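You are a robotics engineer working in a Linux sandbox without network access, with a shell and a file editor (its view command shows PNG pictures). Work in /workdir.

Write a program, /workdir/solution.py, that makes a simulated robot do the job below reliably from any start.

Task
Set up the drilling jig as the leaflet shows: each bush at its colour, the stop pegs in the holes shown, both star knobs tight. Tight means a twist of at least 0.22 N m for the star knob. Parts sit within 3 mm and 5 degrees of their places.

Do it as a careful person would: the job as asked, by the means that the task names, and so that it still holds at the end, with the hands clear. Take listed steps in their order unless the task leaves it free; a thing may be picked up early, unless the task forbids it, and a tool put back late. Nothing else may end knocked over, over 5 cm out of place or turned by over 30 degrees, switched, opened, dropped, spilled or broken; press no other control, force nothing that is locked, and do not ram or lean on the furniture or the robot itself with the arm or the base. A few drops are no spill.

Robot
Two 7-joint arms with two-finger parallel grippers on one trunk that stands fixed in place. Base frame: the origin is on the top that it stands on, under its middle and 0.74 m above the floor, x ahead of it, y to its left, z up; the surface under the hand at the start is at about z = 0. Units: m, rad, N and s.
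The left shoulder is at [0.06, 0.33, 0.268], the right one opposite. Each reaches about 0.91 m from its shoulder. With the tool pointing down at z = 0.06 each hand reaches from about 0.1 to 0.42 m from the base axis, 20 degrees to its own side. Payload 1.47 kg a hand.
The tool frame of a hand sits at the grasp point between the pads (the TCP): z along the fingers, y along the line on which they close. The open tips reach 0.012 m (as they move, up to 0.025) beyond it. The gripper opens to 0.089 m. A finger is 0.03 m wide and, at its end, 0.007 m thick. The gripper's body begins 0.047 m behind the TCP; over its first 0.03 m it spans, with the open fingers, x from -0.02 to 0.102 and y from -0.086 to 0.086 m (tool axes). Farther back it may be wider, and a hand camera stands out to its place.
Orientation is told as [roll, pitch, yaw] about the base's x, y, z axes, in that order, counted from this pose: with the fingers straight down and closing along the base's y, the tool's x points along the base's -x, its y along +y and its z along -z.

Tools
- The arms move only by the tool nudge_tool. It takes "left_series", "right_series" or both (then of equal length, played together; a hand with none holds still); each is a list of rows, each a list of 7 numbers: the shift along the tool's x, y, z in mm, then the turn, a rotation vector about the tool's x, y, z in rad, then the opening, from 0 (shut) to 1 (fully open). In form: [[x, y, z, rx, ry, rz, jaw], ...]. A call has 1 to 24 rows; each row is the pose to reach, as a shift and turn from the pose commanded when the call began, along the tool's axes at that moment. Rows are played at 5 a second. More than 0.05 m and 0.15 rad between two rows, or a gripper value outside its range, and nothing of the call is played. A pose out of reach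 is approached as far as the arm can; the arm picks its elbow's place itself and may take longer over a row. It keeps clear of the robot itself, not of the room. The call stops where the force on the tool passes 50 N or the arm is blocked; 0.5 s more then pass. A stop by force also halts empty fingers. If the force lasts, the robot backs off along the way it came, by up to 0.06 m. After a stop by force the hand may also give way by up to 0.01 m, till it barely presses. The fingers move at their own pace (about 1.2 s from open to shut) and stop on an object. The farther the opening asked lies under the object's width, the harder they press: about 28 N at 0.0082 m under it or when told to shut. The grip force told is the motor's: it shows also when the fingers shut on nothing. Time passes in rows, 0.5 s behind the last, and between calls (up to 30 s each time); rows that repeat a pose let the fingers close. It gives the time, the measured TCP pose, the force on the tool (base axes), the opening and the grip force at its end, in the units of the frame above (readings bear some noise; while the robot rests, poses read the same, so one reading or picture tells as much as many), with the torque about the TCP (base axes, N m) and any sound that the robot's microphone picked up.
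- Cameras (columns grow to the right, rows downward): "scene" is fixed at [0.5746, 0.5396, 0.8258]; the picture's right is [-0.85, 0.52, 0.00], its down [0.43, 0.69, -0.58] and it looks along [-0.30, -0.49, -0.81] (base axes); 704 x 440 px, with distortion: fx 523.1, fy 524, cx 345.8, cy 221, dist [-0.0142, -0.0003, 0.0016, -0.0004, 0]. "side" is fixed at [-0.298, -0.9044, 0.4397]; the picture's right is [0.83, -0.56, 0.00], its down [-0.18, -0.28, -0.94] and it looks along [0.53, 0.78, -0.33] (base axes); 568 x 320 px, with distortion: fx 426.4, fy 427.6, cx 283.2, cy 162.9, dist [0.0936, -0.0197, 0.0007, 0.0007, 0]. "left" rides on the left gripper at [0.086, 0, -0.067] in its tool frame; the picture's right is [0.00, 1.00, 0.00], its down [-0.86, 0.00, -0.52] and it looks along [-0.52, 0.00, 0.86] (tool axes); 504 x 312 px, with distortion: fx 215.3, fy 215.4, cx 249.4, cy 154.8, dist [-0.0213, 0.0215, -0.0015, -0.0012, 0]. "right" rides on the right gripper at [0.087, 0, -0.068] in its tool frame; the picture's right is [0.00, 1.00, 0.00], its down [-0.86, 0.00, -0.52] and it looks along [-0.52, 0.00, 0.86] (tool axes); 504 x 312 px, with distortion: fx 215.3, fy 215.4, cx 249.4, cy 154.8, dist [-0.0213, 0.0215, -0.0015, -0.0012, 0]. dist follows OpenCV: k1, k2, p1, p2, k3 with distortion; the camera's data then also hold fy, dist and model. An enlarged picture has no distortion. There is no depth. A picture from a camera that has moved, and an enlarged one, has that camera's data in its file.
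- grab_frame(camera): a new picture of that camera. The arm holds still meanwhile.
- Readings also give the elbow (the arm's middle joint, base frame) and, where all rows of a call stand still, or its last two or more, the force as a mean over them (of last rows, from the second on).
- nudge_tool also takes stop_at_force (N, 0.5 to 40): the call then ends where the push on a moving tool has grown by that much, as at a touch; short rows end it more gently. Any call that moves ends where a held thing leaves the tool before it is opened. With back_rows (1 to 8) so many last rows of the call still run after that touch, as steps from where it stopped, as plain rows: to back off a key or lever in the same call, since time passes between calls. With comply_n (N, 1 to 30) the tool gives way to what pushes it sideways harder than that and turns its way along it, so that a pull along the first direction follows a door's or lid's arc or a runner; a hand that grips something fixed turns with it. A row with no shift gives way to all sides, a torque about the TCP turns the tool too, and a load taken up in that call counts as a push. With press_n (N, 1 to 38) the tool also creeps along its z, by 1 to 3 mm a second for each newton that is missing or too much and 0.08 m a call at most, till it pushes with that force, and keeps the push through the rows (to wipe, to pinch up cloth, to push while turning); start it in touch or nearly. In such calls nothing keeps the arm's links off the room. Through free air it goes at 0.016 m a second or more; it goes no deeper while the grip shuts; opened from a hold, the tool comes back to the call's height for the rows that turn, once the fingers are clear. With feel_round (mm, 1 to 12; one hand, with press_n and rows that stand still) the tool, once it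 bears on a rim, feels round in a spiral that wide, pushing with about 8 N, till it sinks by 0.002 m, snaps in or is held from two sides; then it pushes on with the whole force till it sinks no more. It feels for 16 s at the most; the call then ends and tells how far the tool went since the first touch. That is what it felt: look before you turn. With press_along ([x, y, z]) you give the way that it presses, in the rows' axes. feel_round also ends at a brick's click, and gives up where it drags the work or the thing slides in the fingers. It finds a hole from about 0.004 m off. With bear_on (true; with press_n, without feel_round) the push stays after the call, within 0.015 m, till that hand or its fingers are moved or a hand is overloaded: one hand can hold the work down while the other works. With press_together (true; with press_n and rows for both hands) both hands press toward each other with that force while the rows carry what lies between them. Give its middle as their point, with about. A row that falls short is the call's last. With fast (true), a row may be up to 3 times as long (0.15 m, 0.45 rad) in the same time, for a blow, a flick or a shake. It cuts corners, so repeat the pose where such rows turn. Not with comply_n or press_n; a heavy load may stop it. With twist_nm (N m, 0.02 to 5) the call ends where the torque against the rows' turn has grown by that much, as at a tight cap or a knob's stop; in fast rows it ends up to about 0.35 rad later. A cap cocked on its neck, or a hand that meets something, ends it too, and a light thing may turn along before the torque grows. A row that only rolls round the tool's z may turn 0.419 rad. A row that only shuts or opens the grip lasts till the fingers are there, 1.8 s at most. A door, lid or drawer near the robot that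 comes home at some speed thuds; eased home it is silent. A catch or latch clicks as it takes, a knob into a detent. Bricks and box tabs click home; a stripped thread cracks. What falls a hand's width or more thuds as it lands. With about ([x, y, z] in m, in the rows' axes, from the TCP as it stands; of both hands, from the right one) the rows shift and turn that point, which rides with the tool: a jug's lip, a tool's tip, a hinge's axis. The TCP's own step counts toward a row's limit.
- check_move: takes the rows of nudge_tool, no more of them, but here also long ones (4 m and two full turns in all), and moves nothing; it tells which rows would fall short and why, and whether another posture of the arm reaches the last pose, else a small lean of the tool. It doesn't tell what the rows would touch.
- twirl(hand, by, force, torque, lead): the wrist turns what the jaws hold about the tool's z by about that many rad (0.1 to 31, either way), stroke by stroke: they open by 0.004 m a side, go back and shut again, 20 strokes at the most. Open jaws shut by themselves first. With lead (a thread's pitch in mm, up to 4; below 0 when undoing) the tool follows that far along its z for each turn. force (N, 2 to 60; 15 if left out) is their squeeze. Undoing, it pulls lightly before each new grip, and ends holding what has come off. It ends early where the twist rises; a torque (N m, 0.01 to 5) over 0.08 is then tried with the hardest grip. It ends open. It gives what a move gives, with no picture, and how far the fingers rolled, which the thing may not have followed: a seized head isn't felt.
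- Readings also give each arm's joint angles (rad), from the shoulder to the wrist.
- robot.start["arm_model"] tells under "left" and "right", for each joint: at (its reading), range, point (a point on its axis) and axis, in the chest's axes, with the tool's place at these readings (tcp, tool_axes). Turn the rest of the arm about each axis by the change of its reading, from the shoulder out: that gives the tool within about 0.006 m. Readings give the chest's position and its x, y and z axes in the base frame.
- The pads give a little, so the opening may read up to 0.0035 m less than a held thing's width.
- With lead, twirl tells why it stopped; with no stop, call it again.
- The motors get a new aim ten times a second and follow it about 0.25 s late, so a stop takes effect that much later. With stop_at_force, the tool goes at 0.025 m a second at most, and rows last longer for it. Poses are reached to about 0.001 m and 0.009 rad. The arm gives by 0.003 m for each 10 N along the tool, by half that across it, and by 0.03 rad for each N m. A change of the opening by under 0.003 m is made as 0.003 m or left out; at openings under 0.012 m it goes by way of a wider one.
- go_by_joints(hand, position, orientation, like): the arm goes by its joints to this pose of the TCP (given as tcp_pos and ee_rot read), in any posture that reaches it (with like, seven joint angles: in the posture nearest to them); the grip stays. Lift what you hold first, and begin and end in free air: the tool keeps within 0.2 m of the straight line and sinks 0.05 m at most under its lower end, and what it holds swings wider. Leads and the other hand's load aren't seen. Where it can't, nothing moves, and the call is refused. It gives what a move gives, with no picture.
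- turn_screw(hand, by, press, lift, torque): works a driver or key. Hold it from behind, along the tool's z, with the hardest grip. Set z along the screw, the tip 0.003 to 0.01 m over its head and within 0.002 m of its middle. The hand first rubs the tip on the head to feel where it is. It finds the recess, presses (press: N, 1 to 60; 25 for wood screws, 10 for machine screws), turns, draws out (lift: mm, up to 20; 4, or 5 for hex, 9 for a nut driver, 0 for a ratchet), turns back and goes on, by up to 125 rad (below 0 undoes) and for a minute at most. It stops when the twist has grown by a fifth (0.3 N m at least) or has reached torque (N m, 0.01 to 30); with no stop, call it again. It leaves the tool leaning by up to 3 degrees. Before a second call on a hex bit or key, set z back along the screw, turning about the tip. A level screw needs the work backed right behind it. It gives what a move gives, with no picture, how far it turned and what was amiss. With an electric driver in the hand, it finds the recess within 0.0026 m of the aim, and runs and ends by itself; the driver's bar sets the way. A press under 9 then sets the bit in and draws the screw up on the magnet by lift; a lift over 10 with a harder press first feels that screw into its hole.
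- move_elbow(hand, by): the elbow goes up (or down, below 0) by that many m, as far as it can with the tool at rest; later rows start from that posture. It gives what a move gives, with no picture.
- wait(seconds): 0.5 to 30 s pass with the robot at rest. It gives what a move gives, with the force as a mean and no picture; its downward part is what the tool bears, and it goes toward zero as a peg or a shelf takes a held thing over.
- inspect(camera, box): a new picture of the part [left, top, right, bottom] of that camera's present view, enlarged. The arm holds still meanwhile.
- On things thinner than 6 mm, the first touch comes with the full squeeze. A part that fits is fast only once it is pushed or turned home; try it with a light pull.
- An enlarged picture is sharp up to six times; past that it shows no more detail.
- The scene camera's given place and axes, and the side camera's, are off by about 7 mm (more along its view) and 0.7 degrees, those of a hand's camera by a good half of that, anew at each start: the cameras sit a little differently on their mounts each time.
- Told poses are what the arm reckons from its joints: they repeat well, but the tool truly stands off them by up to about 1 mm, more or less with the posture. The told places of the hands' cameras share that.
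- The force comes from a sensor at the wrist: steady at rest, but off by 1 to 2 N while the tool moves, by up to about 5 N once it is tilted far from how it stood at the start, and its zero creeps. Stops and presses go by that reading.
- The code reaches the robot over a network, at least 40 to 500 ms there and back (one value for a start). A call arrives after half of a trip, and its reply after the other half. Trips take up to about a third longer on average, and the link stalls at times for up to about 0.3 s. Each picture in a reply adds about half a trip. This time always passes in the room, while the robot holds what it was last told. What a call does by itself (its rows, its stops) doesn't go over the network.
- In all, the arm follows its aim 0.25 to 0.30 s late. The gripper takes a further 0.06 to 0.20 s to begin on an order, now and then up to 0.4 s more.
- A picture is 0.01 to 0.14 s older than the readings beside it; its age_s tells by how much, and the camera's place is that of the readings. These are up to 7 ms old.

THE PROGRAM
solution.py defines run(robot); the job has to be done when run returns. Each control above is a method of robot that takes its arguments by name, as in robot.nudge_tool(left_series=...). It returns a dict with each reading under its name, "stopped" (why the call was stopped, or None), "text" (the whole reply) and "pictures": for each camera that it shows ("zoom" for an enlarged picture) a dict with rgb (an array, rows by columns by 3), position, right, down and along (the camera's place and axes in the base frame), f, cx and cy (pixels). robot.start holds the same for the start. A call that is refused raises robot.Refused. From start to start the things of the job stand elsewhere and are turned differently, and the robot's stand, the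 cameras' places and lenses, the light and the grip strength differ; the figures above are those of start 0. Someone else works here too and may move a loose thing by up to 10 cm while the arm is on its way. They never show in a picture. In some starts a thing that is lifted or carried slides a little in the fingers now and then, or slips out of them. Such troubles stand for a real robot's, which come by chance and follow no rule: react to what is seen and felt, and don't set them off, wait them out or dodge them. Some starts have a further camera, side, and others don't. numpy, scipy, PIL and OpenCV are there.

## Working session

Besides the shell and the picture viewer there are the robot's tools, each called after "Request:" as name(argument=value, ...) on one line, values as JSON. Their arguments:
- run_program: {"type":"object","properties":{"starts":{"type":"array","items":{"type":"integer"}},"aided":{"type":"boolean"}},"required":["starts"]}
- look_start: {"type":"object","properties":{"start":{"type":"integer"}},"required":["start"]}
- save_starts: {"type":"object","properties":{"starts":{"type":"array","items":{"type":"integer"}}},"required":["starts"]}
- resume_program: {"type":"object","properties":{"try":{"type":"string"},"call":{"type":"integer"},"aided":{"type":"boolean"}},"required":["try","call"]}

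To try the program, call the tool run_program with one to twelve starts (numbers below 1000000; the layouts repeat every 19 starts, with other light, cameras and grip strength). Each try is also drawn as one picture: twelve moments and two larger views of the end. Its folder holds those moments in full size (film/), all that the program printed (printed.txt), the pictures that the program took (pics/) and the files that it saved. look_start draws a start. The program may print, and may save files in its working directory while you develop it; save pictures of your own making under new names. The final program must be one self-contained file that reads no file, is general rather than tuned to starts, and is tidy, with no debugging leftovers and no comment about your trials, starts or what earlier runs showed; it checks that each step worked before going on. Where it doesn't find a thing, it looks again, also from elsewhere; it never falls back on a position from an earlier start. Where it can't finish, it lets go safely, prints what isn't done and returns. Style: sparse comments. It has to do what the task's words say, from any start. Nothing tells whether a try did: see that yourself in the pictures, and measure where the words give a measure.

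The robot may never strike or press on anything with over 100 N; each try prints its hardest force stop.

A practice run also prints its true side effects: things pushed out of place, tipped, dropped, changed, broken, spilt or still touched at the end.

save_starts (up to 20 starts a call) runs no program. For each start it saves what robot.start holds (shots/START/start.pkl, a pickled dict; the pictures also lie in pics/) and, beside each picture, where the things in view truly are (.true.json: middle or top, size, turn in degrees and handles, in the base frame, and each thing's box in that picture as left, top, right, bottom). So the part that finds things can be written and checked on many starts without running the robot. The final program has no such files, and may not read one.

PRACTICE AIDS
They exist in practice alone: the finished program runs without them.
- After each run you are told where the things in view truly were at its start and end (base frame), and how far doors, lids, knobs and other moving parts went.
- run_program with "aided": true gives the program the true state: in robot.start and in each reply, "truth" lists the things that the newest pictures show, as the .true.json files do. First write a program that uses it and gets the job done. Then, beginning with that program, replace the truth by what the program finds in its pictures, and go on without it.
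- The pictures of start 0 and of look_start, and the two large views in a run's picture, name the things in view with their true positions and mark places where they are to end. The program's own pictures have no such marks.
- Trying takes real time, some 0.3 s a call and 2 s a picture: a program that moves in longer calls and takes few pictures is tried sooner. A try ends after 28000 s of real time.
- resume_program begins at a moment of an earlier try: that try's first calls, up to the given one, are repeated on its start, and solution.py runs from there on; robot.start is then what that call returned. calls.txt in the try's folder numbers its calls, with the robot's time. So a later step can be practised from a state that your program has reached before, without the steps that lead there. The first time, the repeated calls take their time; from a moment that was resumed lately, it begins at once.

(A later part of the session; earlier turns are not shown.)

```bash
cd /workdir && wc -l src/*.py && cat mk edit.py ev.sh
```

```text
shots now in shots.seq (seq.shots(run)); 4 starts run in parallel in 30 min; tm.py = time per step
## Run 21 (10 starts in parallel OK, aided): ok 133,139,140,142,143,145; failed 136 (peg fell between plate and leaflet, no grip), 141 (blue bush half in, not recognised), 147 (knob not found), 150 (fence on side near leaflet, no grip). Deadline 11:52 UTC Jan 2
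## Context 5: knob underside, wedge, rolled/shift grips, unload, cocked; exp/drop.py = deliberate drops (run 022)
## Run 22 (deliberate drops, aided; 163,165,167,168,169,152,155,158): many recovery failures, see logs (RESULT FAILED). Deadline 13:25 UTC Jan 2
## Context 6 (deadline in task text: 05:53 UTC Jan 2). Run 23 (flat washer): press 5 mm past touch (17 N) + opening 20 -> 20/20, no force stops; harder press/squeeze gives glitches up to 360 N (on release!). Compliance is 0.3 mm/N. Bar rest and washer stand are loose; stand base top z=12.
    13 src/00_head.py
   113 src/10_geom.py
   123 src/12_solids.py
   161 src/14_parts.py
    55 src/20_chain.py
   178 src/22_arm.py
   164 src/24_room.py
    98 src/30_fit.py
   155 src/32_find.py
   293 src/40_eyes.py
   197 src/50_grips.py
   159 src/52_hands.py
   211 src/54_fitter.py
   145 src/60_job.py
  2065 total
#!/bin/bash
cd /workdir
python3 - "$@" <<'PY'
import sys,glob
parts=[open(f).read().strip('\n') for f in sorted(glob.glob('src/*.py'))]
open('lib.py','w').write('\n\n\n'.join(parts)+'\n')
parts+=[open(f).read().strip('\n') for f in sys.argv[1:]]
open('solution.py','w').write('\n\n\n'.join(parts)+'\n')
PY
python3 -m py_compile solution.py && wc -l solution.py
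def sub(f,*pairs):
    s=open(f).read()
    for a,b in zip(pairs[::2],pairs[1::2]):
        assert s.count(a)==1,(f,a,s.count(a))
        s=s.replace(a,b)
    open(f,'w').write(s)
#!/bin/bash
# ev.sh run : compact story of a run
awk '/^STOCK/{on=1} on' runs/$1/log.txt | grep -v '^   #\|tried\|^base\|^CMP\|^candidates\|^again\|^hold\|^held\|^marks' | sed 's/ x err.*//; s/ tool x.*//; s/ | .*//' | cut -c1-${2:-150}
```

```bash
cd /workdir && cat src/00_head.py src/10_geom.py src/12_solids.py src/14_parts.py
```

```text
"""Sets up the drilling jig as its leaflet shows. Lengths are in metres, poses are 4x4 matrices."""
import functools
import itertools

import cv2
import numpy as np
from scipy import ndimage
from scipy.optimize import least_squares
from scipy.spatial.transform import Rotation

MM = 1e-3
X, Y, Z = np.eye(3)
DOWN = np.diag([-1.0, 1.0, -1.0])
# ---------------------------------------------------------------- geometry

def unit(v):
    v = np.asarray(v, float)
    return v / (np.linalg.norm(v, axis=-1, keepdims=True) + 1e-12)


def wrap(angle, period=2 * np.pi):
    return (angle + period / 2) % period - period / 2


def turn(vector):
    return cv2.Rodrigues(np.asarray(vector, float))[0]


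def turn_of(R):
    return Rotation.from_matrix(R).as_rotvec()


def pose(p=(0, 0, 0), R=None):
    T = np.eye(4)
    T[:3, 3] = p
    if R is not None:
        T[:3, :3] = R
    return T


def flat_pose(x, y, z, yaw=0.0):
    return pose((x, y, z), turn(Z * yaw))


def inv(T):
    return pose(-T[:3, :3].T @ T[:3, 3], T[:3, :3].T)


def apply(T, points):
    return np.asarray(points, float) @ T[:3, :3].T + T[:3, 3]


def shifted(T, by):
    return pose(T[:3, 3] + by, T[:3, :3])


def backed(T, by):
    """A tool pose drawn back along its own axis."""
    return shifted(T, -by * T[:3, 2])


def yaw_of(T):
    return np.arctan2(T[1, 0], T[0, 0])


def tilt_of(T):
    return np.arccos(np.clip(T[2, 2], -1, 1))


def between(A, B):
    """Distance and angle between two poses."""
    return np.linalg.norm(B[:3, 3] - A[:3, 3]), np.linalg.norm(turn_of(A[:3, :3].T @ B[:3, :3]))


def blend(A, B, s):
    return pose(A[:3, 3] + s * (B[:3, 3] - A[:3, 3]), A[:3, :3] @ turn(s * turn_of(A[:3, :3].T @ B[:3, :3])))


def tool_down(yaw, pitch=0.0):
    return turn(Z * yaw) @ turn(Y * pitch) @ DOWN


class View:
    """A picture with its camera. The camera's pose is the told one times the mount's correction."""

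    def __init__(self, data, mount=None, hue=None):
        self.rgb = np.asarray(data['rgb'])
        self.height, self.width = self.rgb.shape[:2]
        u, _, vt = np.linalg.svd(np.column_stack([data['right'], data['down'], data['along']]))
        self.told = pose(data['position'], u @ vt)
        self.mount = np.eye(4) if mount is None else mount
        self.f = np.array([data['f'], data.get('fy', data['f'])])
        self.centre = np.array([data['cx'], data['cy']], float)
        self.dist = np.asarray(data.get('dist', np.zeros(5)), float)
        self.hue, self.screens, self.maps = hue, [], {}

    @property
    def T(self):
        return self.told @ self.mount

    def _distort(self, n):
        k1, k2, p1, p2, k3 = self.dist
        x, y = n[..., 0], n[..., 1]
        r2 = np.minimum(x * x + y * y, 2.5)
        g = 1 + r2 * (k1 + r2 * (k2 + r2 * k3))
        return np.stack([x * g + 2 * p1 * x * y + p2 * (r2 + 2 * x * x),
                         y * g + p1 * (r2 + 2 * y * y) + 2 * p2 * x * y], -1)

    def project(self, points):
        c = apply(inv(self.T), points)
        n = c[..., :2] / np.maximum(c[..., 2:], 1e-4)
        return (self._distort(n) if self.dist.any() else n) * self.f + self.centre

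    def rays(self, pixels):
        seen = (np.asarray(pixels, float) - self.centre) / self.f
        n = seen
        for _ in range(6 if self.dist.any() else 0):
            n = n + seen - self._distort(n)
        return unit(np.concatenate([n, np.ones(n.shape[:-1] + (1,))], -1) @ self.T[:3, :3].T)

    def on_level(self, pixels, z):
        d, eye = self.rays(pixels), self.T[:3, 3]
        return eye + d * ((z - eye[2]) / np.minimum(d[..., 2:], -1e-3))

    def inside(self, pixels, margin=0):
        return ((pixels >= margin) & (pixels <= np.array([self.width, self.height]) - 1 - margin)).all(-1)
class Solid:
    """A box, or a cylinder along its z (round)."""

    def __init__(self, T, half, round=False):
        self.T, self.half, self.round = T, np.asarray(half, float), round

    def moved(self, T):
        return Solid(T @ self.T, self.half, self.round)

    def distance(self, points):
        p = (points - self.T[:3, 3]) @ self.T[:3, :3]
        if self.round:
            d = np.stack([np.hypot(p[..., 0], p[..., 1]), np.abs(p[..., 2])], -1) - self.half[1:]
        else:
            d = np.abs(p) - self.half
        return np.linalg.norm(np.maximum(d, 0), axis=-1) + np.minimum(d.max(-1), 0)

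    def hides(self, eye, points, grow=0.0):
        back = inv(self.T)
        o = apply(back, eye)
        d = apply(back, points) - o
        d[np.abs(d) < 1e-9] = 1e-9
        half = self.half + grow
        a, b = (-half - o) / d, (half - o) / d
        enter, leave = np.minimum(a, b).max(-1), np.maximum(a, b).min(-1)
        if self.round:
            dd = (d[..., :2] ** 2).sum(-1)
            mid = -(d[..., :2] @ o[:2]) / dd
            room = mid ** 2 - (o[:2] @ o[:2] - half[0] ** 2) / dd
            span = np.where(room > 0, np.sqrt(np.abs(room)), -1)
            enter, leave = np.maximum(enter, mid - span), np.minimum(leave, mid + span)
        return (enter < leave) & (enter < 1) & (leave > 0)

    def surface(self, step):
        along = [np.linspace(-h, h, max(2, int(2 * h / step) + 2)) for h in self.half]
        if self.round:
            angles = np.linspace(0, 2 * np.pi, max(10, int(6.3 * self.half[0] / step)), endpoint=False)
            rim = self.half[0] * np.column_stack([np.cos(angles), np.sin(angles)])
            p = np.array([[*xy, z] for z in along[2] for xy in rim] + [[0, 0, z] for z in along[2][[0, -1]]])
        else:
            p = np.stack(np.meshgrid(*along), -1).reshape(-1, 3)
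            p = p[(np.abs(p) > self.half - 1e-9).any(1)]
        return apply(self.T, p)

    def faces(self):
        """Points well inside the faces, and their normals."""
        if self.round:
            out = [np.array([np.cos(a), np.sin(a), 0]) for a in np.arange(12) * np.pi / 6]
            rows = [(0.8 * o + s * Z, s * Z) for o in out for s in (-1, 1)] + [(o, o) for o in out]
        else:
            steps = [np.linspace(-0.8, 0.8, int(np.clip(h / 0.012 + 2, 2, 6))) for h in self.half]
            rows = [(p, s * np.eye(3)[k]) for k in range(3) for s in (-1, 1)
                    for p in itertools.product(*steps[:k], [s], *steps[k + 1:])]
        points, normals = map(np.array, zip(*rows))
        return apply(self.T, points * self.half), normals @ self.T[:3, :3].T


def box(x, y, z):
    """A box from its three ranges in mm."""
    r = np.array([x, y, z], float) * MM
    return Solid(pose(r.mean(1)), np.abs(r[:, 1] - r[:, 0]) / 2)


def rod(radius, z, at=(0, 0)):
    """An upright cylinder, in mm."""
    return Solid(pose(np.array([*at, (z[0] + z[1]) / 2]) * MM), np.array([radius, radius, (z[1] - z[0]) / 2]) * MM, True)


def outline(corners, step, dark=0, closed=True):
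    """Edge samples (point, tangent, dark) along a polygon in mm; dark is 1 where its inside is the darker side."""
    c = np.array(corners, float) * MM
    rows = []
    for a, b in zip(c, np.roll(c, -1, 0) if closed else c[1:]):
        n = max(1, round(np.linalg.norm(b - a) / (step * MM)))
        rows += [[*(a + (b - a) * (i + 0.5) / n), *unit(b - a), dark] for i in range(n)]
    return np.array(rows)


def ring(radius, z, at=(0, 0), dark=0, n=36):
    a = (np.arange(n) + 0.5) * 2 * np.pi / n
    c, s = np.cos(a), np.sin(a)
    return np.column_stack([(at[0] + radius * c) * MM, (at[1] + radius * s) * MM, np.full(n, z * MM),
                            -s, c, np.zeros(n), np.full(n, dark)])


def frame(half_x, half_y, z, step, dark=0):
    return outline([(-half_x, -half_y, z), (half_x, -half_y, z), (half_x, half_y, z), (-half_x, half_y, z)], step, dark)


def posts(half_x, half_y, z, step):
    return np.vstack([outline([(i * half_x, j * half_y, z[0]), (i * half_x, j * half_y, z[1])], step, closed=False)
                      for i in (-1, 1) for j in (-1, 1)])


class Shape:
    """A part's solids and edges in its own frame. Barrels are rods whose outlines show; the coat bears the paint."""

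    def __init__(self, paint, solids, edges, barrels=(), coat=None, from_below=None):
        self.paint, self.solids, self.barrels = paint, solids, barrels
        self.edges, self.from_below = np.vstack(edges), np.vstack(from_below or edges)
        self.faces, self.middle = (coat or solids[0]).faces(), solids[0].T[:3, 3]
        self.hull = np.vstack([s.surface(0.005 if s.round else 1) for s in solids] + [e[:, :3] for e in from_below or ()])
        self.radius = np.linalg.norm(self.hull - self.middle, axis=1).max()

    def faces_seen(self, T, eye):
        """Painted points in sight, and weights that favour the well lit ones."""
        points, normals = apply(T, self.faces[0]), self.faces[1] @ T[:3, :3].T
        weights = (unit(eye - points) * normals).sum(1) * (0.15 + np.maximum(normals[:, 2], 0))
        return points[weights > 0.01], weights[weights > 0.01]

    def seen_from(self, eye):
        rows = [self.edges if eye[2] > 0 else self.from_below]
        for b in self.barrels:
            to_eye, r = (eye - b.T[:3, 3])[:2], b.half[0]
            if np.linalg.norm(to_eye) > 3 * r:
                swing = np.arccos(r / np.linalg.norm(to_eye))
                for a in np.arctan2(to_eye[1], to_eye[0]) + np.array([-swing, swing]):
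                    rows.append([[*(b.T[:3, 3] + [r * np.cos(a), r * np.sin(a), z]), 0, 0, 1, 0]
                                 for z in np.linspace(-0.8, 0.8, 7) * b.half[2]])
        rows = np.vstack(rows)
        for s in self.solids:
            rows = rows[~s.hides(eye, rows[:, :3], -0.15 * MM)]
        return rows
# ---------------------------------------------------------------- the parts, in mm; z is up as assembled

PLATE_TOP, BAR_TOP, STUD_TOP = 18.0, 62.0, 73.0
STUDS = [(10, 100), (10, -100)]
PEG_HOLES = [(-42, y) for y in (80, 40, 0, -40, -80)]
BUSH_HOLES = [(0, y) for y in (54, 18, -18, -54)]
HOLDER_HOLES = [(-24, y) for y in range(-100, 101, 40)]
BORES = {'red': 2.9, 'yellow': 3.9, 'green': 4.95, 'blue': 5.95}

NAMES = {'fence': 'fence', 'riser': 'riser block', 'bar': 'guide bar', 'washer': 'washer', 'knob': 'star knob',
         'peg': 'stop peg', **{colour: colour + ' bush' for colour in BORES}}
SHANKS = {'fence': 13.0, 'peg': 14.0, **dict.fromkeys(BORES, 13.5)}
STAND_HEIGHTS = {'bar': 20.0, 'washer': 22.0}
BAR_REST = [box((-11, 11), (-88, 88), (-20, -1))] + [box((-30, 30), (y - 7, y + 7), (-20, 0)) for y in (-82, 82)]
WASHER_STAND = [box((-45, 45), (-20, 20), (0, 14))] + [rod(6, (14, 21), (x, 0)) for x in (-24, 24)]

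# The leaflet's frame lies at the middle of its lower edge; in SHEET, x runs up the sheet and y to its left.
SHEET = pose((-0.002, 0, 0.005), turn(Y * np.radians(30 - 90)))
PLAN, PLAN_SCALE = SHEET @ pose((0.0482, -0.1007, 0)), 0.4875
LEAFLET_SOLIDS = [box((0, 300), (-212, 212), (-55, 1)).moved(SHEET), box((62, 200), (-212, 212), (0, 110)),
                  box((122, 200), (-212, 212), (0, 215))]


def star(radius, lobe, z):
    a = np.arange(72) * np.pi / 36
    r = radius + lobe * np.cos(6 * a)
    return outline(np.column_stack([r * np.cos(a), r * np.sin(a), np.full(72, z)]), 99)


def bush_shape(colour):
    head, shank, bore = rod(11, (13.9, 26.1)), rod(7.9, (1.1, 13.9)), BORES[colour]
    return Shape(colour, [rod(10.5, (13.9, 26.5)), head, shank, rod(6.8, (0, 1.1))],
                 [ring(10.5, 26.5), ring(bore, 26.5, dark=1), ring(10.95, 13.9), ring(7.95, 1.1, n=24), ring(bore, 0, dark=1, n=24)],
                 [head, shank])


def peg_shape():
    head, shank = rod(10.9, (14.7, 31.2)), rod(7.9, (2, 14.7))
    return Shape('brass', [head, shank, rod(6, (0, 32))], [ring(10.85, 31.2, n=48), ring(10.9, 14.7), ring(7.9, 2, n=24)],
                 [head, shank])


def fence_shape():
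    pins = [rod(3.8, (0, 13), (0, y)) for y in (-50, 50)]
    ends = [outline([(-9, y, 13), (9, y, 13), (9, y, 37), (-9, y, 37)], 1.5) for y in (-75, 75)]
    sides = [outline([(x, -75, z), (x, 75, z)], 4, closed=False) for x in (-9, 9) for z in (13, 37)]
    return Shape('beech', [box((-9, 9), (-75, 75), (13, 37))] + pins, ends + sides, pins)


def knob_shape():
    hub, flange = rod(9.4, (4, 12)), rod(9, (0, 4))
    return Shape('black', [rod(16, (12, 25)), hub, flange],
                 [ring(8.1, 25, dark=-1), ring(4.3, 25, dark=1), star(16.75, 1.85, 25), star(18.15, 2, 13)[::2], ring(9, 0, n=24)],
                 [hub], from_below=[ring(9.05, 0, dark=-1), ring(4.25, 0, dark=1), ring(9.4, 12, dark=1, n=24),
                                    star(17.15, 1.85, 12), star(18, 2, 23.7)])


def leaflet_shape():
    edges = outline([(0, -210, 0), (297, -210, 0), (297, 210, 0), (0, 210, 0)], 10)
    edges[:, :3], edges[:, 3:6] = apply(SHEET, edges[:, :3]), edges[:, 3:6] @ SHEET[:3, :3].T
    return Shape('grey', [box((0, 297), (-210, 210), (-1, 0)).moved(SHEET)], [edges])


SHAPES = {
    'plate': Shape('birch', [box((-70, 70), (-140, 140), (0, PLATE_TOP))] + [rod(4, (PLATE_TOP, STUD_TOP), s) for s in STUDS],
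                   [frame(70.1, 140.1, PLATE_TOP, 6, -1)] + [ring(8.1, PLATE_TOP, h, 1, 24) for h in PEG_HOLES]
                   + [ring(4.0, PLATE_TOP, (32, y), 1, 16) for y in (-50, 50)]),
    'leaflet': leaflet_shape(),
    'plan': Shape('beech', [box((-34, 34), (-68, 68), (-1, 0))], [frame(70 * PLAN_SCALE, 140 * PLAN_SCALE, 0, 3, 1)]),
    'holder': Shape('pine', [box((-44, 44), (-122, 122), (0, 22))],
                    [frame(44, 122, 22, 6, -1)] + [ring(8.5, 22, h, 1, 12) for h in HOLDER_HOLES]),
    'fence': fence_shape(),
    'riser': Shape('beech', [box((-18, 18), (-18, 18), (0, 30))],
                   [frame(18, 18, 30, 2), ring(4.5, 30, dark=1), frame(18, 18, 0, 4), posts(18, 18, (0, 30), 4),
                    ring(4.5, 0, dark=1)]),
    'bar': Shape('grey', [box((-19, 19), (-120, 120), (0, 14))],
                 [frame(19, 120, 14, 4)] + [ring(8.2, 14, h) for h in BUSH_HOLES]
                 + [ring(4.5, 14, (0, y), n=20) for y in (-100, 100)], coat=box((-11.9, 11.9), (-140, 140), (0, 14))),
    'washer': Shape('grey', [rod(12, (0, 2.5))], [ring(12, 2.5, n=48), ring(12, 0), ring(4.3, 2.5, n=24)]),
    'knob': knob_shape(),
    'peg': peg_shape(),
    **{colour: bush_shape(colour) for colour in BORES},
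}


def resting(kind, tip, yaws, lift=0.0):
    """Poses of a part tipped about its y by so many degrees, with its middle over the origin."""
    shape = SHAPES[kind]
    R = turn(Y * np.radians(tip)) @ turn(Z * (np.pi / 6 if kind == 'knob' and 0 < tip < 180 else 0))
    middle = R @ shape.middle
    T = pose((-middle[0], -middle[1], lift * MM - (shape.hull @ R.T)[:, 2].min()), R)
    return [flat_pose(0, 0, 0, np.radians(yaw)) @ T for yaw in yaws]


ROUND = ('peg', 'washer', *BORES)
STANCES = {
    'plate': [(0, range(-12, 13, 3))], 'leaflet': [(0, range(-21, 22, 3))], 'holder': [(0, range(0, 360, 4))],
    'fence': [(0, range(0, 180, 4)), (90, range(0, 360, 4)), (180, range(0, 180, 4))],
    'riser': [(0, range(0, 90, 9)), (90, range(0, 180, 9))],
    'bar': [(0, range(0, 180, 3), lift) for lift in (STAND_HEIGHTS['bar'], 0)],
    'washer': [(0, [0], lift) for lift in (STAND_HEIGHTS['washer'], 0)],
    'knob': [(0, range(0, 60, 10)), (180, range(0, 60, 10)), (56, range(0, 360, 12)), (90, range(0, 360, 12))],
    'peg': [(0, [0]), (180, [0]), (90, range(0, 360, 12))],
    **{colour: [(0, [0]), (180, [0]), (78, range(0, 360, 12)), (90, range(0, 360, 12))] for colour in BORES},
}
RESTS = {kind: [resting(kind, *stance) for stance in stances] for kind, stances in STANCES.items()}


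class Thing:
    def __init__(self, kind, T, score=1.0):
        self.kind, self.T, self.score = kind, T, score
        self.shape, self.name = SHAPES[kind], NAMES.get(kind, kind)
        self.fitted = self.tight = self.doubtful = False

    def solids(self, T=None):
        own = [rod(20, (12, 25)), rod(9.4, (0, 12))] if self.kind == 'knob' else self.shape.solids
        return [s.moved(self.T if T is None else T) for s in own]

    @property
    def middle(self):
        return apply(self.T, self.shape.middle)


# ---------------------------------------------------------------- the robot's hand

FULL_GAP = 0.0888


def tip_reach(gap):
    """How far the fingertips reach beyond the TCP; the fingers swing on a link."""
    return np.sqrt(0.055 ** 2 - (gap / 2 - 0.009) ** 2) - 0.0299


def finger_solids(gap):
    h, tip = gap / 2 / MM, tip_reach(gap) / MM
    parts = [((-16, 16), (h, h + 7), (tip - 42, tip)), ((-9, 9), (h + 6, h + 13), (tip - 45, tip - 10)),
             ((-16, 16), (h, h + 21), (tip - 70, tip - 42)), ((-9, 9), (h + 20, h + 34), (tip - 80, tip - 53)),
             ((-9, 9), (h + 33, min(h + 52, 87)), (tip - 95, tip - 63))]
    return [box(x, side * np.array(y), z) for x, y, z in parts for side in (-1, 1)]


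HAND_BODY = [box((-24, 33), (-55, 55), (-87, -47)), box((-38, 39), (-55, 55), (-165, -87)),
             box((-58, -30), (-28, 28), (-126, -86)), box((75, 114), (-15, 15), (-104, -66)),
             box((38, 80), (-7, 7), (-132, -96))]
HAND_POINTS = np.vstack([s.surface(0.011) for s in HAND_BODY])
OPEN_TIPS = np.array([(x, y, 0.01) for x in (-0.016, 0.016) for y in (-0.052, -0.044, 0.044, 0.052)])


@functools.lru_cache(maxsize=None)
def finger_points(gap_mm):
    return np.vstack([s.surface(0.004 if i < 4 else 0.008) for i, s in enumerate(finger_solids(gap_mm * MM))])


def clearance(points, solids, cap=0.05):
    """The least distance from points to solids, told up to cap."""
    low, high = points.min(0), points.max(0)
    middle, radius = (low + high) / 2, np.linalg.norm(high - low) / 2
    for s in solids:
        if s.distance(middle) - radius < cap:
            cap = min(cap, s.distance(points).min())
    return cap
```

```bash
cd /workdir && cat src/20_chain.py src/22_arm.py src/24_room.py
```

```text
# ---------------------------------------------------------------- kinematics

class Chain:
    """One arm's joints, from the robot's own description."""

    def __init__(self, model, chest):
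        self.at, self.limits = np.array(model['at']), np.array(model['range'])
        self.points, self.axes = apply(chest, model['point']), unit(model['axis']) @ chest[:3, :3].T
        u, _, vt = np.linalg.svd(np.array(model['tool_axes']).T)
        self.tool = chest @ pose(model['tcp'], u @ vt)
        self.base = self.points[0] * [1, 1, 0]
        self.spin = np.sign(self.axes[6] @ self.tool[:3, 2])

    def forward(self, q):
        R, t = np.eye(3), np.zeros(3)
        points, axes = np.empty((7, 3)), np.empty((7, 3))
        for i in range(7):
            points[i], axes[i] = R @ self.points[i] + t, R @ self.axes[i]
            R = R @ turn(self.axes[i] * (q[i] - self.at[i]))
            t = points[i] - R @ self.points[i]
        return pose(t, R) @ self.tool, points, axes

    def solve(self, T, q, wish=None, steps=40):
        """Joint angles for a pose, reached from q, or None. wish: a joint and the angle that it should have."""
        q = np.array(q, float)
        for i in range(steps):
            now, points, axes = self.forward(q)
            miss = np.r_[T[:3, 3] - now[:3, 3], 0.25 * cv2.Rodrigues(T[:3, :3] @ now[:3, :3].T)[0].ravel()]
            J = np.vstack([np.cross(axes, now[:3, 3] - points).T, 0.25 * axes.T])
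            back = J.T @ np.linalg.inv(J @ J.T + 2e-5 * np.eye(6))
            step = back @ miss
            if wish is not None and i < steps - 8:
                j, angle = wish
                free = (np.eye(7) - back @ J)[j]
                step += free * (angle - q[j] - step[j]) / (free[j] + 0.02)
            if np.linalg.norm(miss) < 3e-4 and np.abs(step).max() < 0.01:
                return q
            q += step * min(1, 0.4 / np.abs(step).max())
        return None

    def margin(self, q):
        return np.minimum(q - self.limits[:, 0], self.limits[:, 1] - q)

    def posture(self, T):
        """An elbow-up posture for a pose, or None."""
        wrist = T[:3, 3] - 0.247 * T[:3, 2] - self.base
        heading = np.arctan2(wrist[1], wrist[0]) * self.axes[0, 2]
        far = np.clip(np.hypot(*wrist[:2]) / 0.7, 0, 1)
        q = np.array([heading, 1.8 * far - 0.7, 0, 3.3 - 2.3 * far, 0, 0.6, 0])
        q[6] = self.spin * np.arctan2(*(self.forward(q)[0][:3, :3].T @ T[:3, 0])[1::-1])
        q = self.solve(T, q, (2, 0.0))
        if q is None:
            return None
        q[[0, 2, 4, 6]] = wrap(q[[0, 2, 4, 6]])
        return q if self.margin(q).min() > 0.0 else None
# ---------------------------------------------------------------- moving and looking

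class Trouble(Exception):
    """A step that did not work."""


class Refusal(Trouble):
    """A call that the robot would not make; nothing has moved."""


class Missing(Trouble):
    """A part that is nowhere to be seen."""


def subdivide(start, poses, step=0.045, swing=0.135):
    out = []
    for end in poses:
        distance, angle = between(start, end)
        n = max(1, int(np.ceil(max(distance / step, angle / swing))))
        out += [blend(start, end, (i + 1) / n) for i in range(n)]
        start = end
    return out


class Arm:
    def __init__(self, robot, state, side):
        self.robot, self.state, self.side = robot, state, side
        chest = pose(state['chest position'], np.array(state['chest axes']).T)
        self.chain = Chain(state['arm_model'][side], chest)
        self.base = self.chain.base
        self.lens = state['pictures'][side]
        self.camera = inv(self.T) @ View(self.lens).told
        self.mount, self.offset, self.hue = np.eye(4), np.zeros(3), None
        self.opening = FULL_GAP
        self.held = self.grip = self.grasp = self.width = self.bias = self.origin = self.plate = None
        self.aim = self.T

    @property
    def T(self):
        angles = self.state[self.side + '_ee_rot']
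        return pose(self.state[self.side + '_tcp_pos'], Rotation.from_euler('xyz', angles).as_matrix() @ DOWN)

    @property
    def q(self):
        return np.array(self.state[self.side + '_joint angles'])

    @property
    def gap(self):
        return self.state[self.side + '_finger_gap']

    @property
    def force(self):
        return np.array(self.state[self.side + '_contact_force'])

    @property
    def torque(self):
        return np.array(self.state[self.side + '_ft_torque'])

    @property
    def is_empty(self):
        return self.gap < self.width - 5 * MM

    def call(self, name, **arguments):
        try:
            reply = getattr(self.robot, name)(**arguments)
        except self.robot.Refused as refusal:
            raise Refusal(f'{name} was refused: {refusal}')
        self.state.update({k: v for k, v in reply.items() if k != 'pictures'})
        return reply

    def rows(self, poses):
        back, jaw = inv(self.aim), float(np.clip(self.opening / FULL_GAP, 0, 1))
        steps = [back @ T for T in poses]
        return {self.side + '_series': [[*map(float, D[:3, 3] / MM), *map(float, turn_of(D[:3, :3])), jaw] for D in steps]}

    def aimed_at(self, T, reply):
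        """Keeps track of the commanded pose, which rows start from."""
        distance, angle = between(T, self.T)
        loaded = np.linalg.norm(self.force) > 3
        if "row's line" in reply['text'] and between(self.aim, T)[0] > 1e-5:
            way = T[:3, 3] - self.aim[:3, 3]
            T = blend(self.aim, T, (self.T - self.aim)[:3, 3] @ way / (way @ way))
            distance, angle = between(T, self.T)
        lost = not loaded and (distance > 2.5 * MM or angle > 0.02)
        self.aim = self.T if lost or 'now the measured one' in reply['text'] else T

    def nudge(self, poses, **options):
        reply = self.call('nudge_tool', **self.rows(poses), **options)
        self.aimed_at(poses[-1], reply)
        return reply

    def follow(self, poses, step=0.045, swing=0.135, **options):
        """Goes through the poses on straight lines. Returns why it was stopped, or None."""
        rest = subdivide(self.aim, poses, step, swing)
        while rest:
            n = max(1, min(next((i for i, T in enumerate(rest) if between(self.aim, T)[1] > 2.9), 24), 24))
            stopped = self.nudge(rest[:n], **options)['stopped']
            rest = rest[n:]
            if stopped or (rest and between(self.aim, rest[0])[0] > step + 0.02):
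                return stopped or 'fell short'
            rest = subdivide(self.aim, rest[:1], step + 0.004, swing + 0.01) + rest[1:]
        return None

    def set_gap(self, gap):
        self.opening = min(gap, FULL_GAP)
        self.nudge([self.aim] * 2)

    def reaches(self, poses):
        """Asks the robot whether it can follow these poses from where it stands."""
        try:
            return 'fall short' not in self.call('check_move', **self.rows(poses))['text']
        except Refusal:
            return False

    def go_by_joints(self, T, q):
        angles = Rotation.from_matrix(T[:3, :3] @ DOWN).as_euler('xyz')
        reply = self.call('go_by_joints', hand=self.side, position=T[:3, 3].tolist(), orientation=angles.tolist(),
                          like=[float(a) for a in q])
        self.aimed_at(T, reply)
        return reply['stopped']

    def polar(self, T):
        """A pose as seen from the arm's base: heading, radius, height, lean (2) and twist (0: camera outward)."""
        x, y, z = T[:3, 3] - self.base
        heading = np.arctan2(y, x)
        R = turn(-Z * heading) @ T[:3, :3]
        lean = unit(np.cross(-Z, R[:, 2])) * np.arccos(np.clip(-R[2, 2], -1, 1))
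        return np.array([heading, np.hypot(x, y), z, *lean[:2], yaw_of(turn(-lean) @ R)])

    def from_polar(self, heading, radius, height, lean_x=0.0, lean_y=0.0, twist=0.0):
        R = turn(Z * heading)
        return pose(self.base + R @ [radius, 0, height], R @ turn([lean_x, lean_y, 0]) @ tool_down(np.pi + twist))

    def view_from(self, T):
        """The view that the camera would have at this tool pose."""
        view = View(self.lens, self.mount)
        view.told = T @ self.camera
        return view

    def look(self, points=None, most=6.0):
        """A picture, enlarged round the given points."""
        whole = self.view_from(self.T)
        size = np.array([whole.width, whole.height])
        if points is not None:
            pixels = np.clip(whole.project(points), 0, size)
            half = size / 2 * np.clip((np.ptp(pixels, axis=0) / size).max(), 1 / most, 1)
            middle = np.clip((pixels.min(0) + pixels.max(0)) / 2, half, size - half)
        if points is None or half[0] > 0.47 * size[0]:
            data = self.call('grab_frame', camera=self.side)['pictures'][self.side]
        else:
            corners = [int(round(v)) for v in (*(middle - half), *(middle + half))]
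            data = self.call('inspect', camera=self.side, box=corners)['pictures']['zoom']
        view = View(data, self.mount, self.hue)
        view.told = shifted(view.told, -self.offset)
        view.tool, view.reading = view.told @ inv(self.camera), self.T[:3, 3]
        view.screens = [s.moved(view.tool) for s in finger_solids(self.gap)]
        return view

    def align(self, views):
        """Takes out the fixed step between the told places of camera and tool, found from views at several headings."""
        A = np.vstack([np.hstack([np.eye(3), view.tool[:3, :3]]) for view in views] + [0.1 * np.eye(6)])
        steps = np.concatenate([view.tool[:3, 3] - view.reading for view in views] + [np.zeros(6)])
        fixed, riding = np.linalg.lstsq(A, steps, rcond=None)[0].reshape(2, 3)
        self.offset, self.camera = self.offset + fixed, shifted(self.camera, riding)
        log('aligned', self.side, fixed * 1e3, riding * 1e3)
        for view in views:
            view.told = shifted(view.told, -fixed)
            view.tool = view.told @ inv(self.camera)

    def links(self, q):
        """Points that lie within 0.05 of the skin of the upper arm, elbow, forearm and wrist."""
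        T, p, axes = self.chain.forward(q)
        over = p[6] - 0.11 * T[:3, 2]
        along = unit(axes[4] * np.sign(axes[4] @ (p[4] - p[3])))
        line = [p[1], p[2], p[3], p[4] - 0.28 * along, p[4], over, p[6]]
        wide = [(p[3], axes[3] * 0.065), (p[4] - 0.28 * along, axes[3] * 0.055), (p[4], axes[5] * 0.04)]
        pairs = list(zip(line, line[1:])) + [(c - d, c + d) for c, d in wide]
        return np.vstack([np.linspace(a, b, 5) for a, b in pairs])
# ---------------------------------------------------------------- the room, and ways through it

POLE = [rod(45, (0, 60)), box((-110, 60), (-32, 32), (45, 115)),
        Solid(pose((-0.105, 0, 0.45), turn(Y * -0.27)), (0.024, 0.024, 0.37), True)]
TABLE = box((-2000, 2000), (-2000, 2000), (-500, 0))
# The plate is screwed to the bench, so these are told in its frame: the walls, the corner with the tin, the top.
WALLS = [box((385, 2000), (-2000, 2000), (0, 2000)), box((-2000, 2000), (675, 2000), (0, 2000)), rod(48, (0, 65), (300, 540))]
BENCH = (-0.38, 0.35), (-0.625, 0.625)


class Room:
    """What is known to stand on the bench, and the two arms."""

    def __init__(self, robot):
        state = dict(robot.start)
        self.arms = [Arm(robot, state, side) for side in ('left', 'right')]
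        self.things, self.plate, self.leaflet, self.stands = [], None, None, {}
        self.bases = [s.moved(pose(arm.base)) for arm in self.arms for s in (rod(66, (0, 30)), rod(56, (0, 330)))]

    def other(self, arm):
        return self.arms[arm is self.arms[0]]

    def tall(self):
        """The leaflet and the walls; until they are found, wherever they may be."""
        if self.plate is None:
            return POLE + [box((620, 2000), (-2000, 2000), (0, 2000)), box((-2000, 2000), (500, 2000), (0, 2000)),
                           box((380, 800), (-700, 700), (0, 270))]
        return POLE + self.card() + [s.moved(self.plate.T) for s in WALLS]

    def card(self):
        if self.leaflet is None:
            return [box((110, 400), (-330, 330), (0, 270)).moved(self.plate.T)]
        return [s.moved(self.leaflet) for s in LEAFLET_SOLIDS]

    def fixtures(self):
        return [s for solids in self.stands.values() for s in solids]

    def solids(self, without=()):
        return [TABLE] + self.tall() + self.fixtures() + self.low(without) + self.bases

    def low(self, without=()):
        held = [arm.held for arm in self.arms]
        return [s for t in self.things if t not in without and t not in held for s in t.solids()]

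    def all_of(self, kind):
        return [t for t in self.things if t.kind == kind]

    def hand_points(self, arm, gap=None, load=True):
        points = [HAND_POINTS, finger_points(round((arm.gap if gap is None else gap) / MM))]
        if load and arm.held:
            points += [s.surface(0.008) for s in arm.held.solids(arm.grasp)]
        return np.vstack(points)

    def hand_solids(self, arm):
        own = HAND_BODY + finger_solids(arm.gap) + (arm.held.solids(arm.grasp) if arm.held else [])
        return [s.moved(arm.T) for s in own]

    def bars(self, arm):
        """What the arm's links have to keep away from."""
        return [TABLE] + self.tall() + [s for s in self.bases if s.distance(arm.base) > 0.1]

    def line_is_clear(self, start, end, points, solids):
        least = min(0.01, *(clearance(apply(T, points), solids) - 0.001 for T in (start, end)))
        return all(clearance(apply(T, points), solids) >= least for T in subdivide(start, [end], 0.015, 0.08))

    def swing_is_clear(self, arm, q0, q1, points, solids):
        """Whether the hand and arm stay in free air, and near the straight line, while the joints go from q0 to q1."""
        steps = np.linspace(q0, q1, int(np.abs(q1 - q0).max() / 0.08) + 3)
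        poses = [arm.chain.forward(q)[0] for q in steps]
        path = np.array([T[:3, 3] for T in poses])
        off_line = np.linalg.norm(np.cross(path - path[0], unit(path[-1] - path[0])), axis=1).max()
        if off_line > 0.16 or path[:, 2].min() < min(path[0, 2], path[-1, 2]) - 0.035:
            return False
        tall = self.bars(arm)
        room = min(0.06, *(clearance(arm.links(q)[5:], tall, 0.07) - 0.003 for q in (q0, q1)))
        least = min(0.03, *(clearance(apply(T, points), solids) - 0.004 for T in (poses[0], poses[-1])))
        return least > 0.006 and all(clearance(apply(T, points), solids) >= least for T in poses) \
            and all(clearance(arm.links(q)[5:], tall, 0.07) >= room for q in steps)

    def route(self, arm, goal):
        """Legs (pose, joint angles or None for a straight line) that lead to the goal; None if there is no way."""
        solids = self.solids() + self.hand_solids(self.other(arm))
        points = self.hand_points(arm, max(arm.gap, arm.opening) if arm.held is None else arm.gap)[::2]
        here, there = arm.polar(arm.T), arm.polar(goal)
        distance, angle = between(arm.T, goal)
        if distance < 0.13 and angle < 0.5 and abs(here[5] - there[5]) < 1 \
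                and self.line_is_clear(arm.T, goal, points, solids) and arm.reaches([goal]):
            return [(goal, None)]
        for radius, height in itertools.product((None, 0.3), (0.0, 0.15, 0.22, 0.34, 0.42)):
            up, over = (shifted(T, Z * max(0.0, height - T[2, 3])) for T in (arm.T, goal))
            stops = [over]
            if radius:
                middle = (here + there) / 2
                stops.insert(0, arm.from_polar(middle[0], radius, max(height, middle[2]), twist=middle[5]))
            angles = [arm.chain.solve(up, arm.q)] + [self.posture(arm, T) for T in stops]
            if any(q is None for q in angles) or (not height and min(here[2], there[2]) < 0.11):
                continue
            if (self.line_is_clear(arm.T, up, points, solids) and self.line_is_clear(over, goal, points, solids)
                    and all(self.swing_is_clear(arm, a, b, points, solids) for a, b in zip(angles, angles[1:]))
                    and (height <= here[2] or arm.reaches([up]))):
                return [(up, None)] * bool(height > here[2]) + list(zip(stops, angles[1:])) \
                    + [(goal, None)] * bool(height > there[2])
        return None

    def travel(self, arm, goal, alone=True):
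        """Takes the hand to the goal through free air. False if there is no way."""
        if alone:
            self.park(self.other(arm))
        legs = self.route(arm, goal)
        for T, q in legs or []:
            try:
                stopped = arm.follow([T]) if q is None else arm.go_by_joints(T, q)
            except Refusal:
                return False
            if stopped:
                raise Trouble(f'the {arm.side} arm was stopped on its way: {stopped}')
        return bool(legs) and between(arm.T, goal)[0] < 0.01

    def by_nearness(self, point):
        return sorted(self.arms, key=lambda arm: np.linalg.norm(point - arm.base))

    def park(self, arm):
        rest = arm.from_polar(0.0, 0.14, 0.56)
        if between(arm.T, rest)[0] < 0.01 or self.travel(arm, rest, alone=False):
            return
        arm.follow([shifted(arm.aim, Z * max(0.0, 0.38 - arm.T[2, 3]))], step=0.02, stop_at_force=8)
        if arm.T[2, 3] < 0.3 or arm.go_by_joints(rest, arm.chain.posture(rest)):
            raise Trouble(f'the {arm.side} arm cannot get out of the way')

    def keeps_off_bases(self, arm, T):
        """Whether the robot lets the hand come so near to its two bases."""
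        tips = apply(T, OPEN_TIPS)
        own, other = (np.linalg.norm((tips - a.base)[:, :2], axis=1).min() for a in (arm, self.other(arm)))
        wrist = np.linalg.norm((T[:3, 3] - 0.3 * T[:3, 2] - arm.base)[:2])
        return other > 0.15 and (T[2, 3] > 0.4 or (own > 0.083 and wrist > 0.184 - 0.4 * max(T[2, 3] - 0.04, 0)))

    def posture(self, arm, T):
        """A posture for the pose with room to spare at its joints and round its links, or None."""
        q = arm.chain.posture(T) if self.keeps_off_bases(arm, T) else None
        if q is None or (arm.chain.margin(q) < [0.1, 0.03, 0.1, 0.01, 0.1, 0.1, 0.25]).any():
            return None
        return q if clearance(arm.links(q)[5:], self.bars(arm), 0.07) > 0.06 else None

    def in_sight(self, eye, point, solids):
        return not any(s.hides(eye, np.array([point]))[0] for s in solids)

    def vantages(self, arm, point, distance, cost, pitches=(0.0, 0.2, 0.4, 0.54), screened=True):
        """Tool poses from which the camera sees the point, cheapest first; cost takes the way from point to camera."""
        heading = arm.polar(pose(point))[0]
        solids, points = self.solids(), self.hand_points(arm)[::3]
        screens = (self.tall() if screened else POLE) + self.bases
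        options = []
        for twist, pitch in itertools.product(np.linspace(-2.4, 2.4, 13), pitches):
            R = tool_down(heading + np.pi + twist, pitch)
            back = -R @ arm.camera[:3, :3] @ unit([0, -0.12, 1])
            T = pose(point + distance * back - R @ arm.camera[:3, 3], R)
            options.append((cost(back, R) + 0.03 * abs(arm.polar(T)[5] - arm.polar(arm.T)[5]), len(options), T, back))
        for _, _, T, back in sorted(options):
            if (self.in_sight(point + distance * back, point + 0.01 * back, screens)
                    and clearance(apply(T, points), solids) > 0.025 and self.posture(arm, T) is not None):
                yield T

    def go_to_see(self, arm, point, distance, cost=lambda back, R: 1 - back[2], **options):
        return any(self.travel(arm, T) for T in itertools.islice(self.vantages(arm, point, distance, cost, **options), 5))
```

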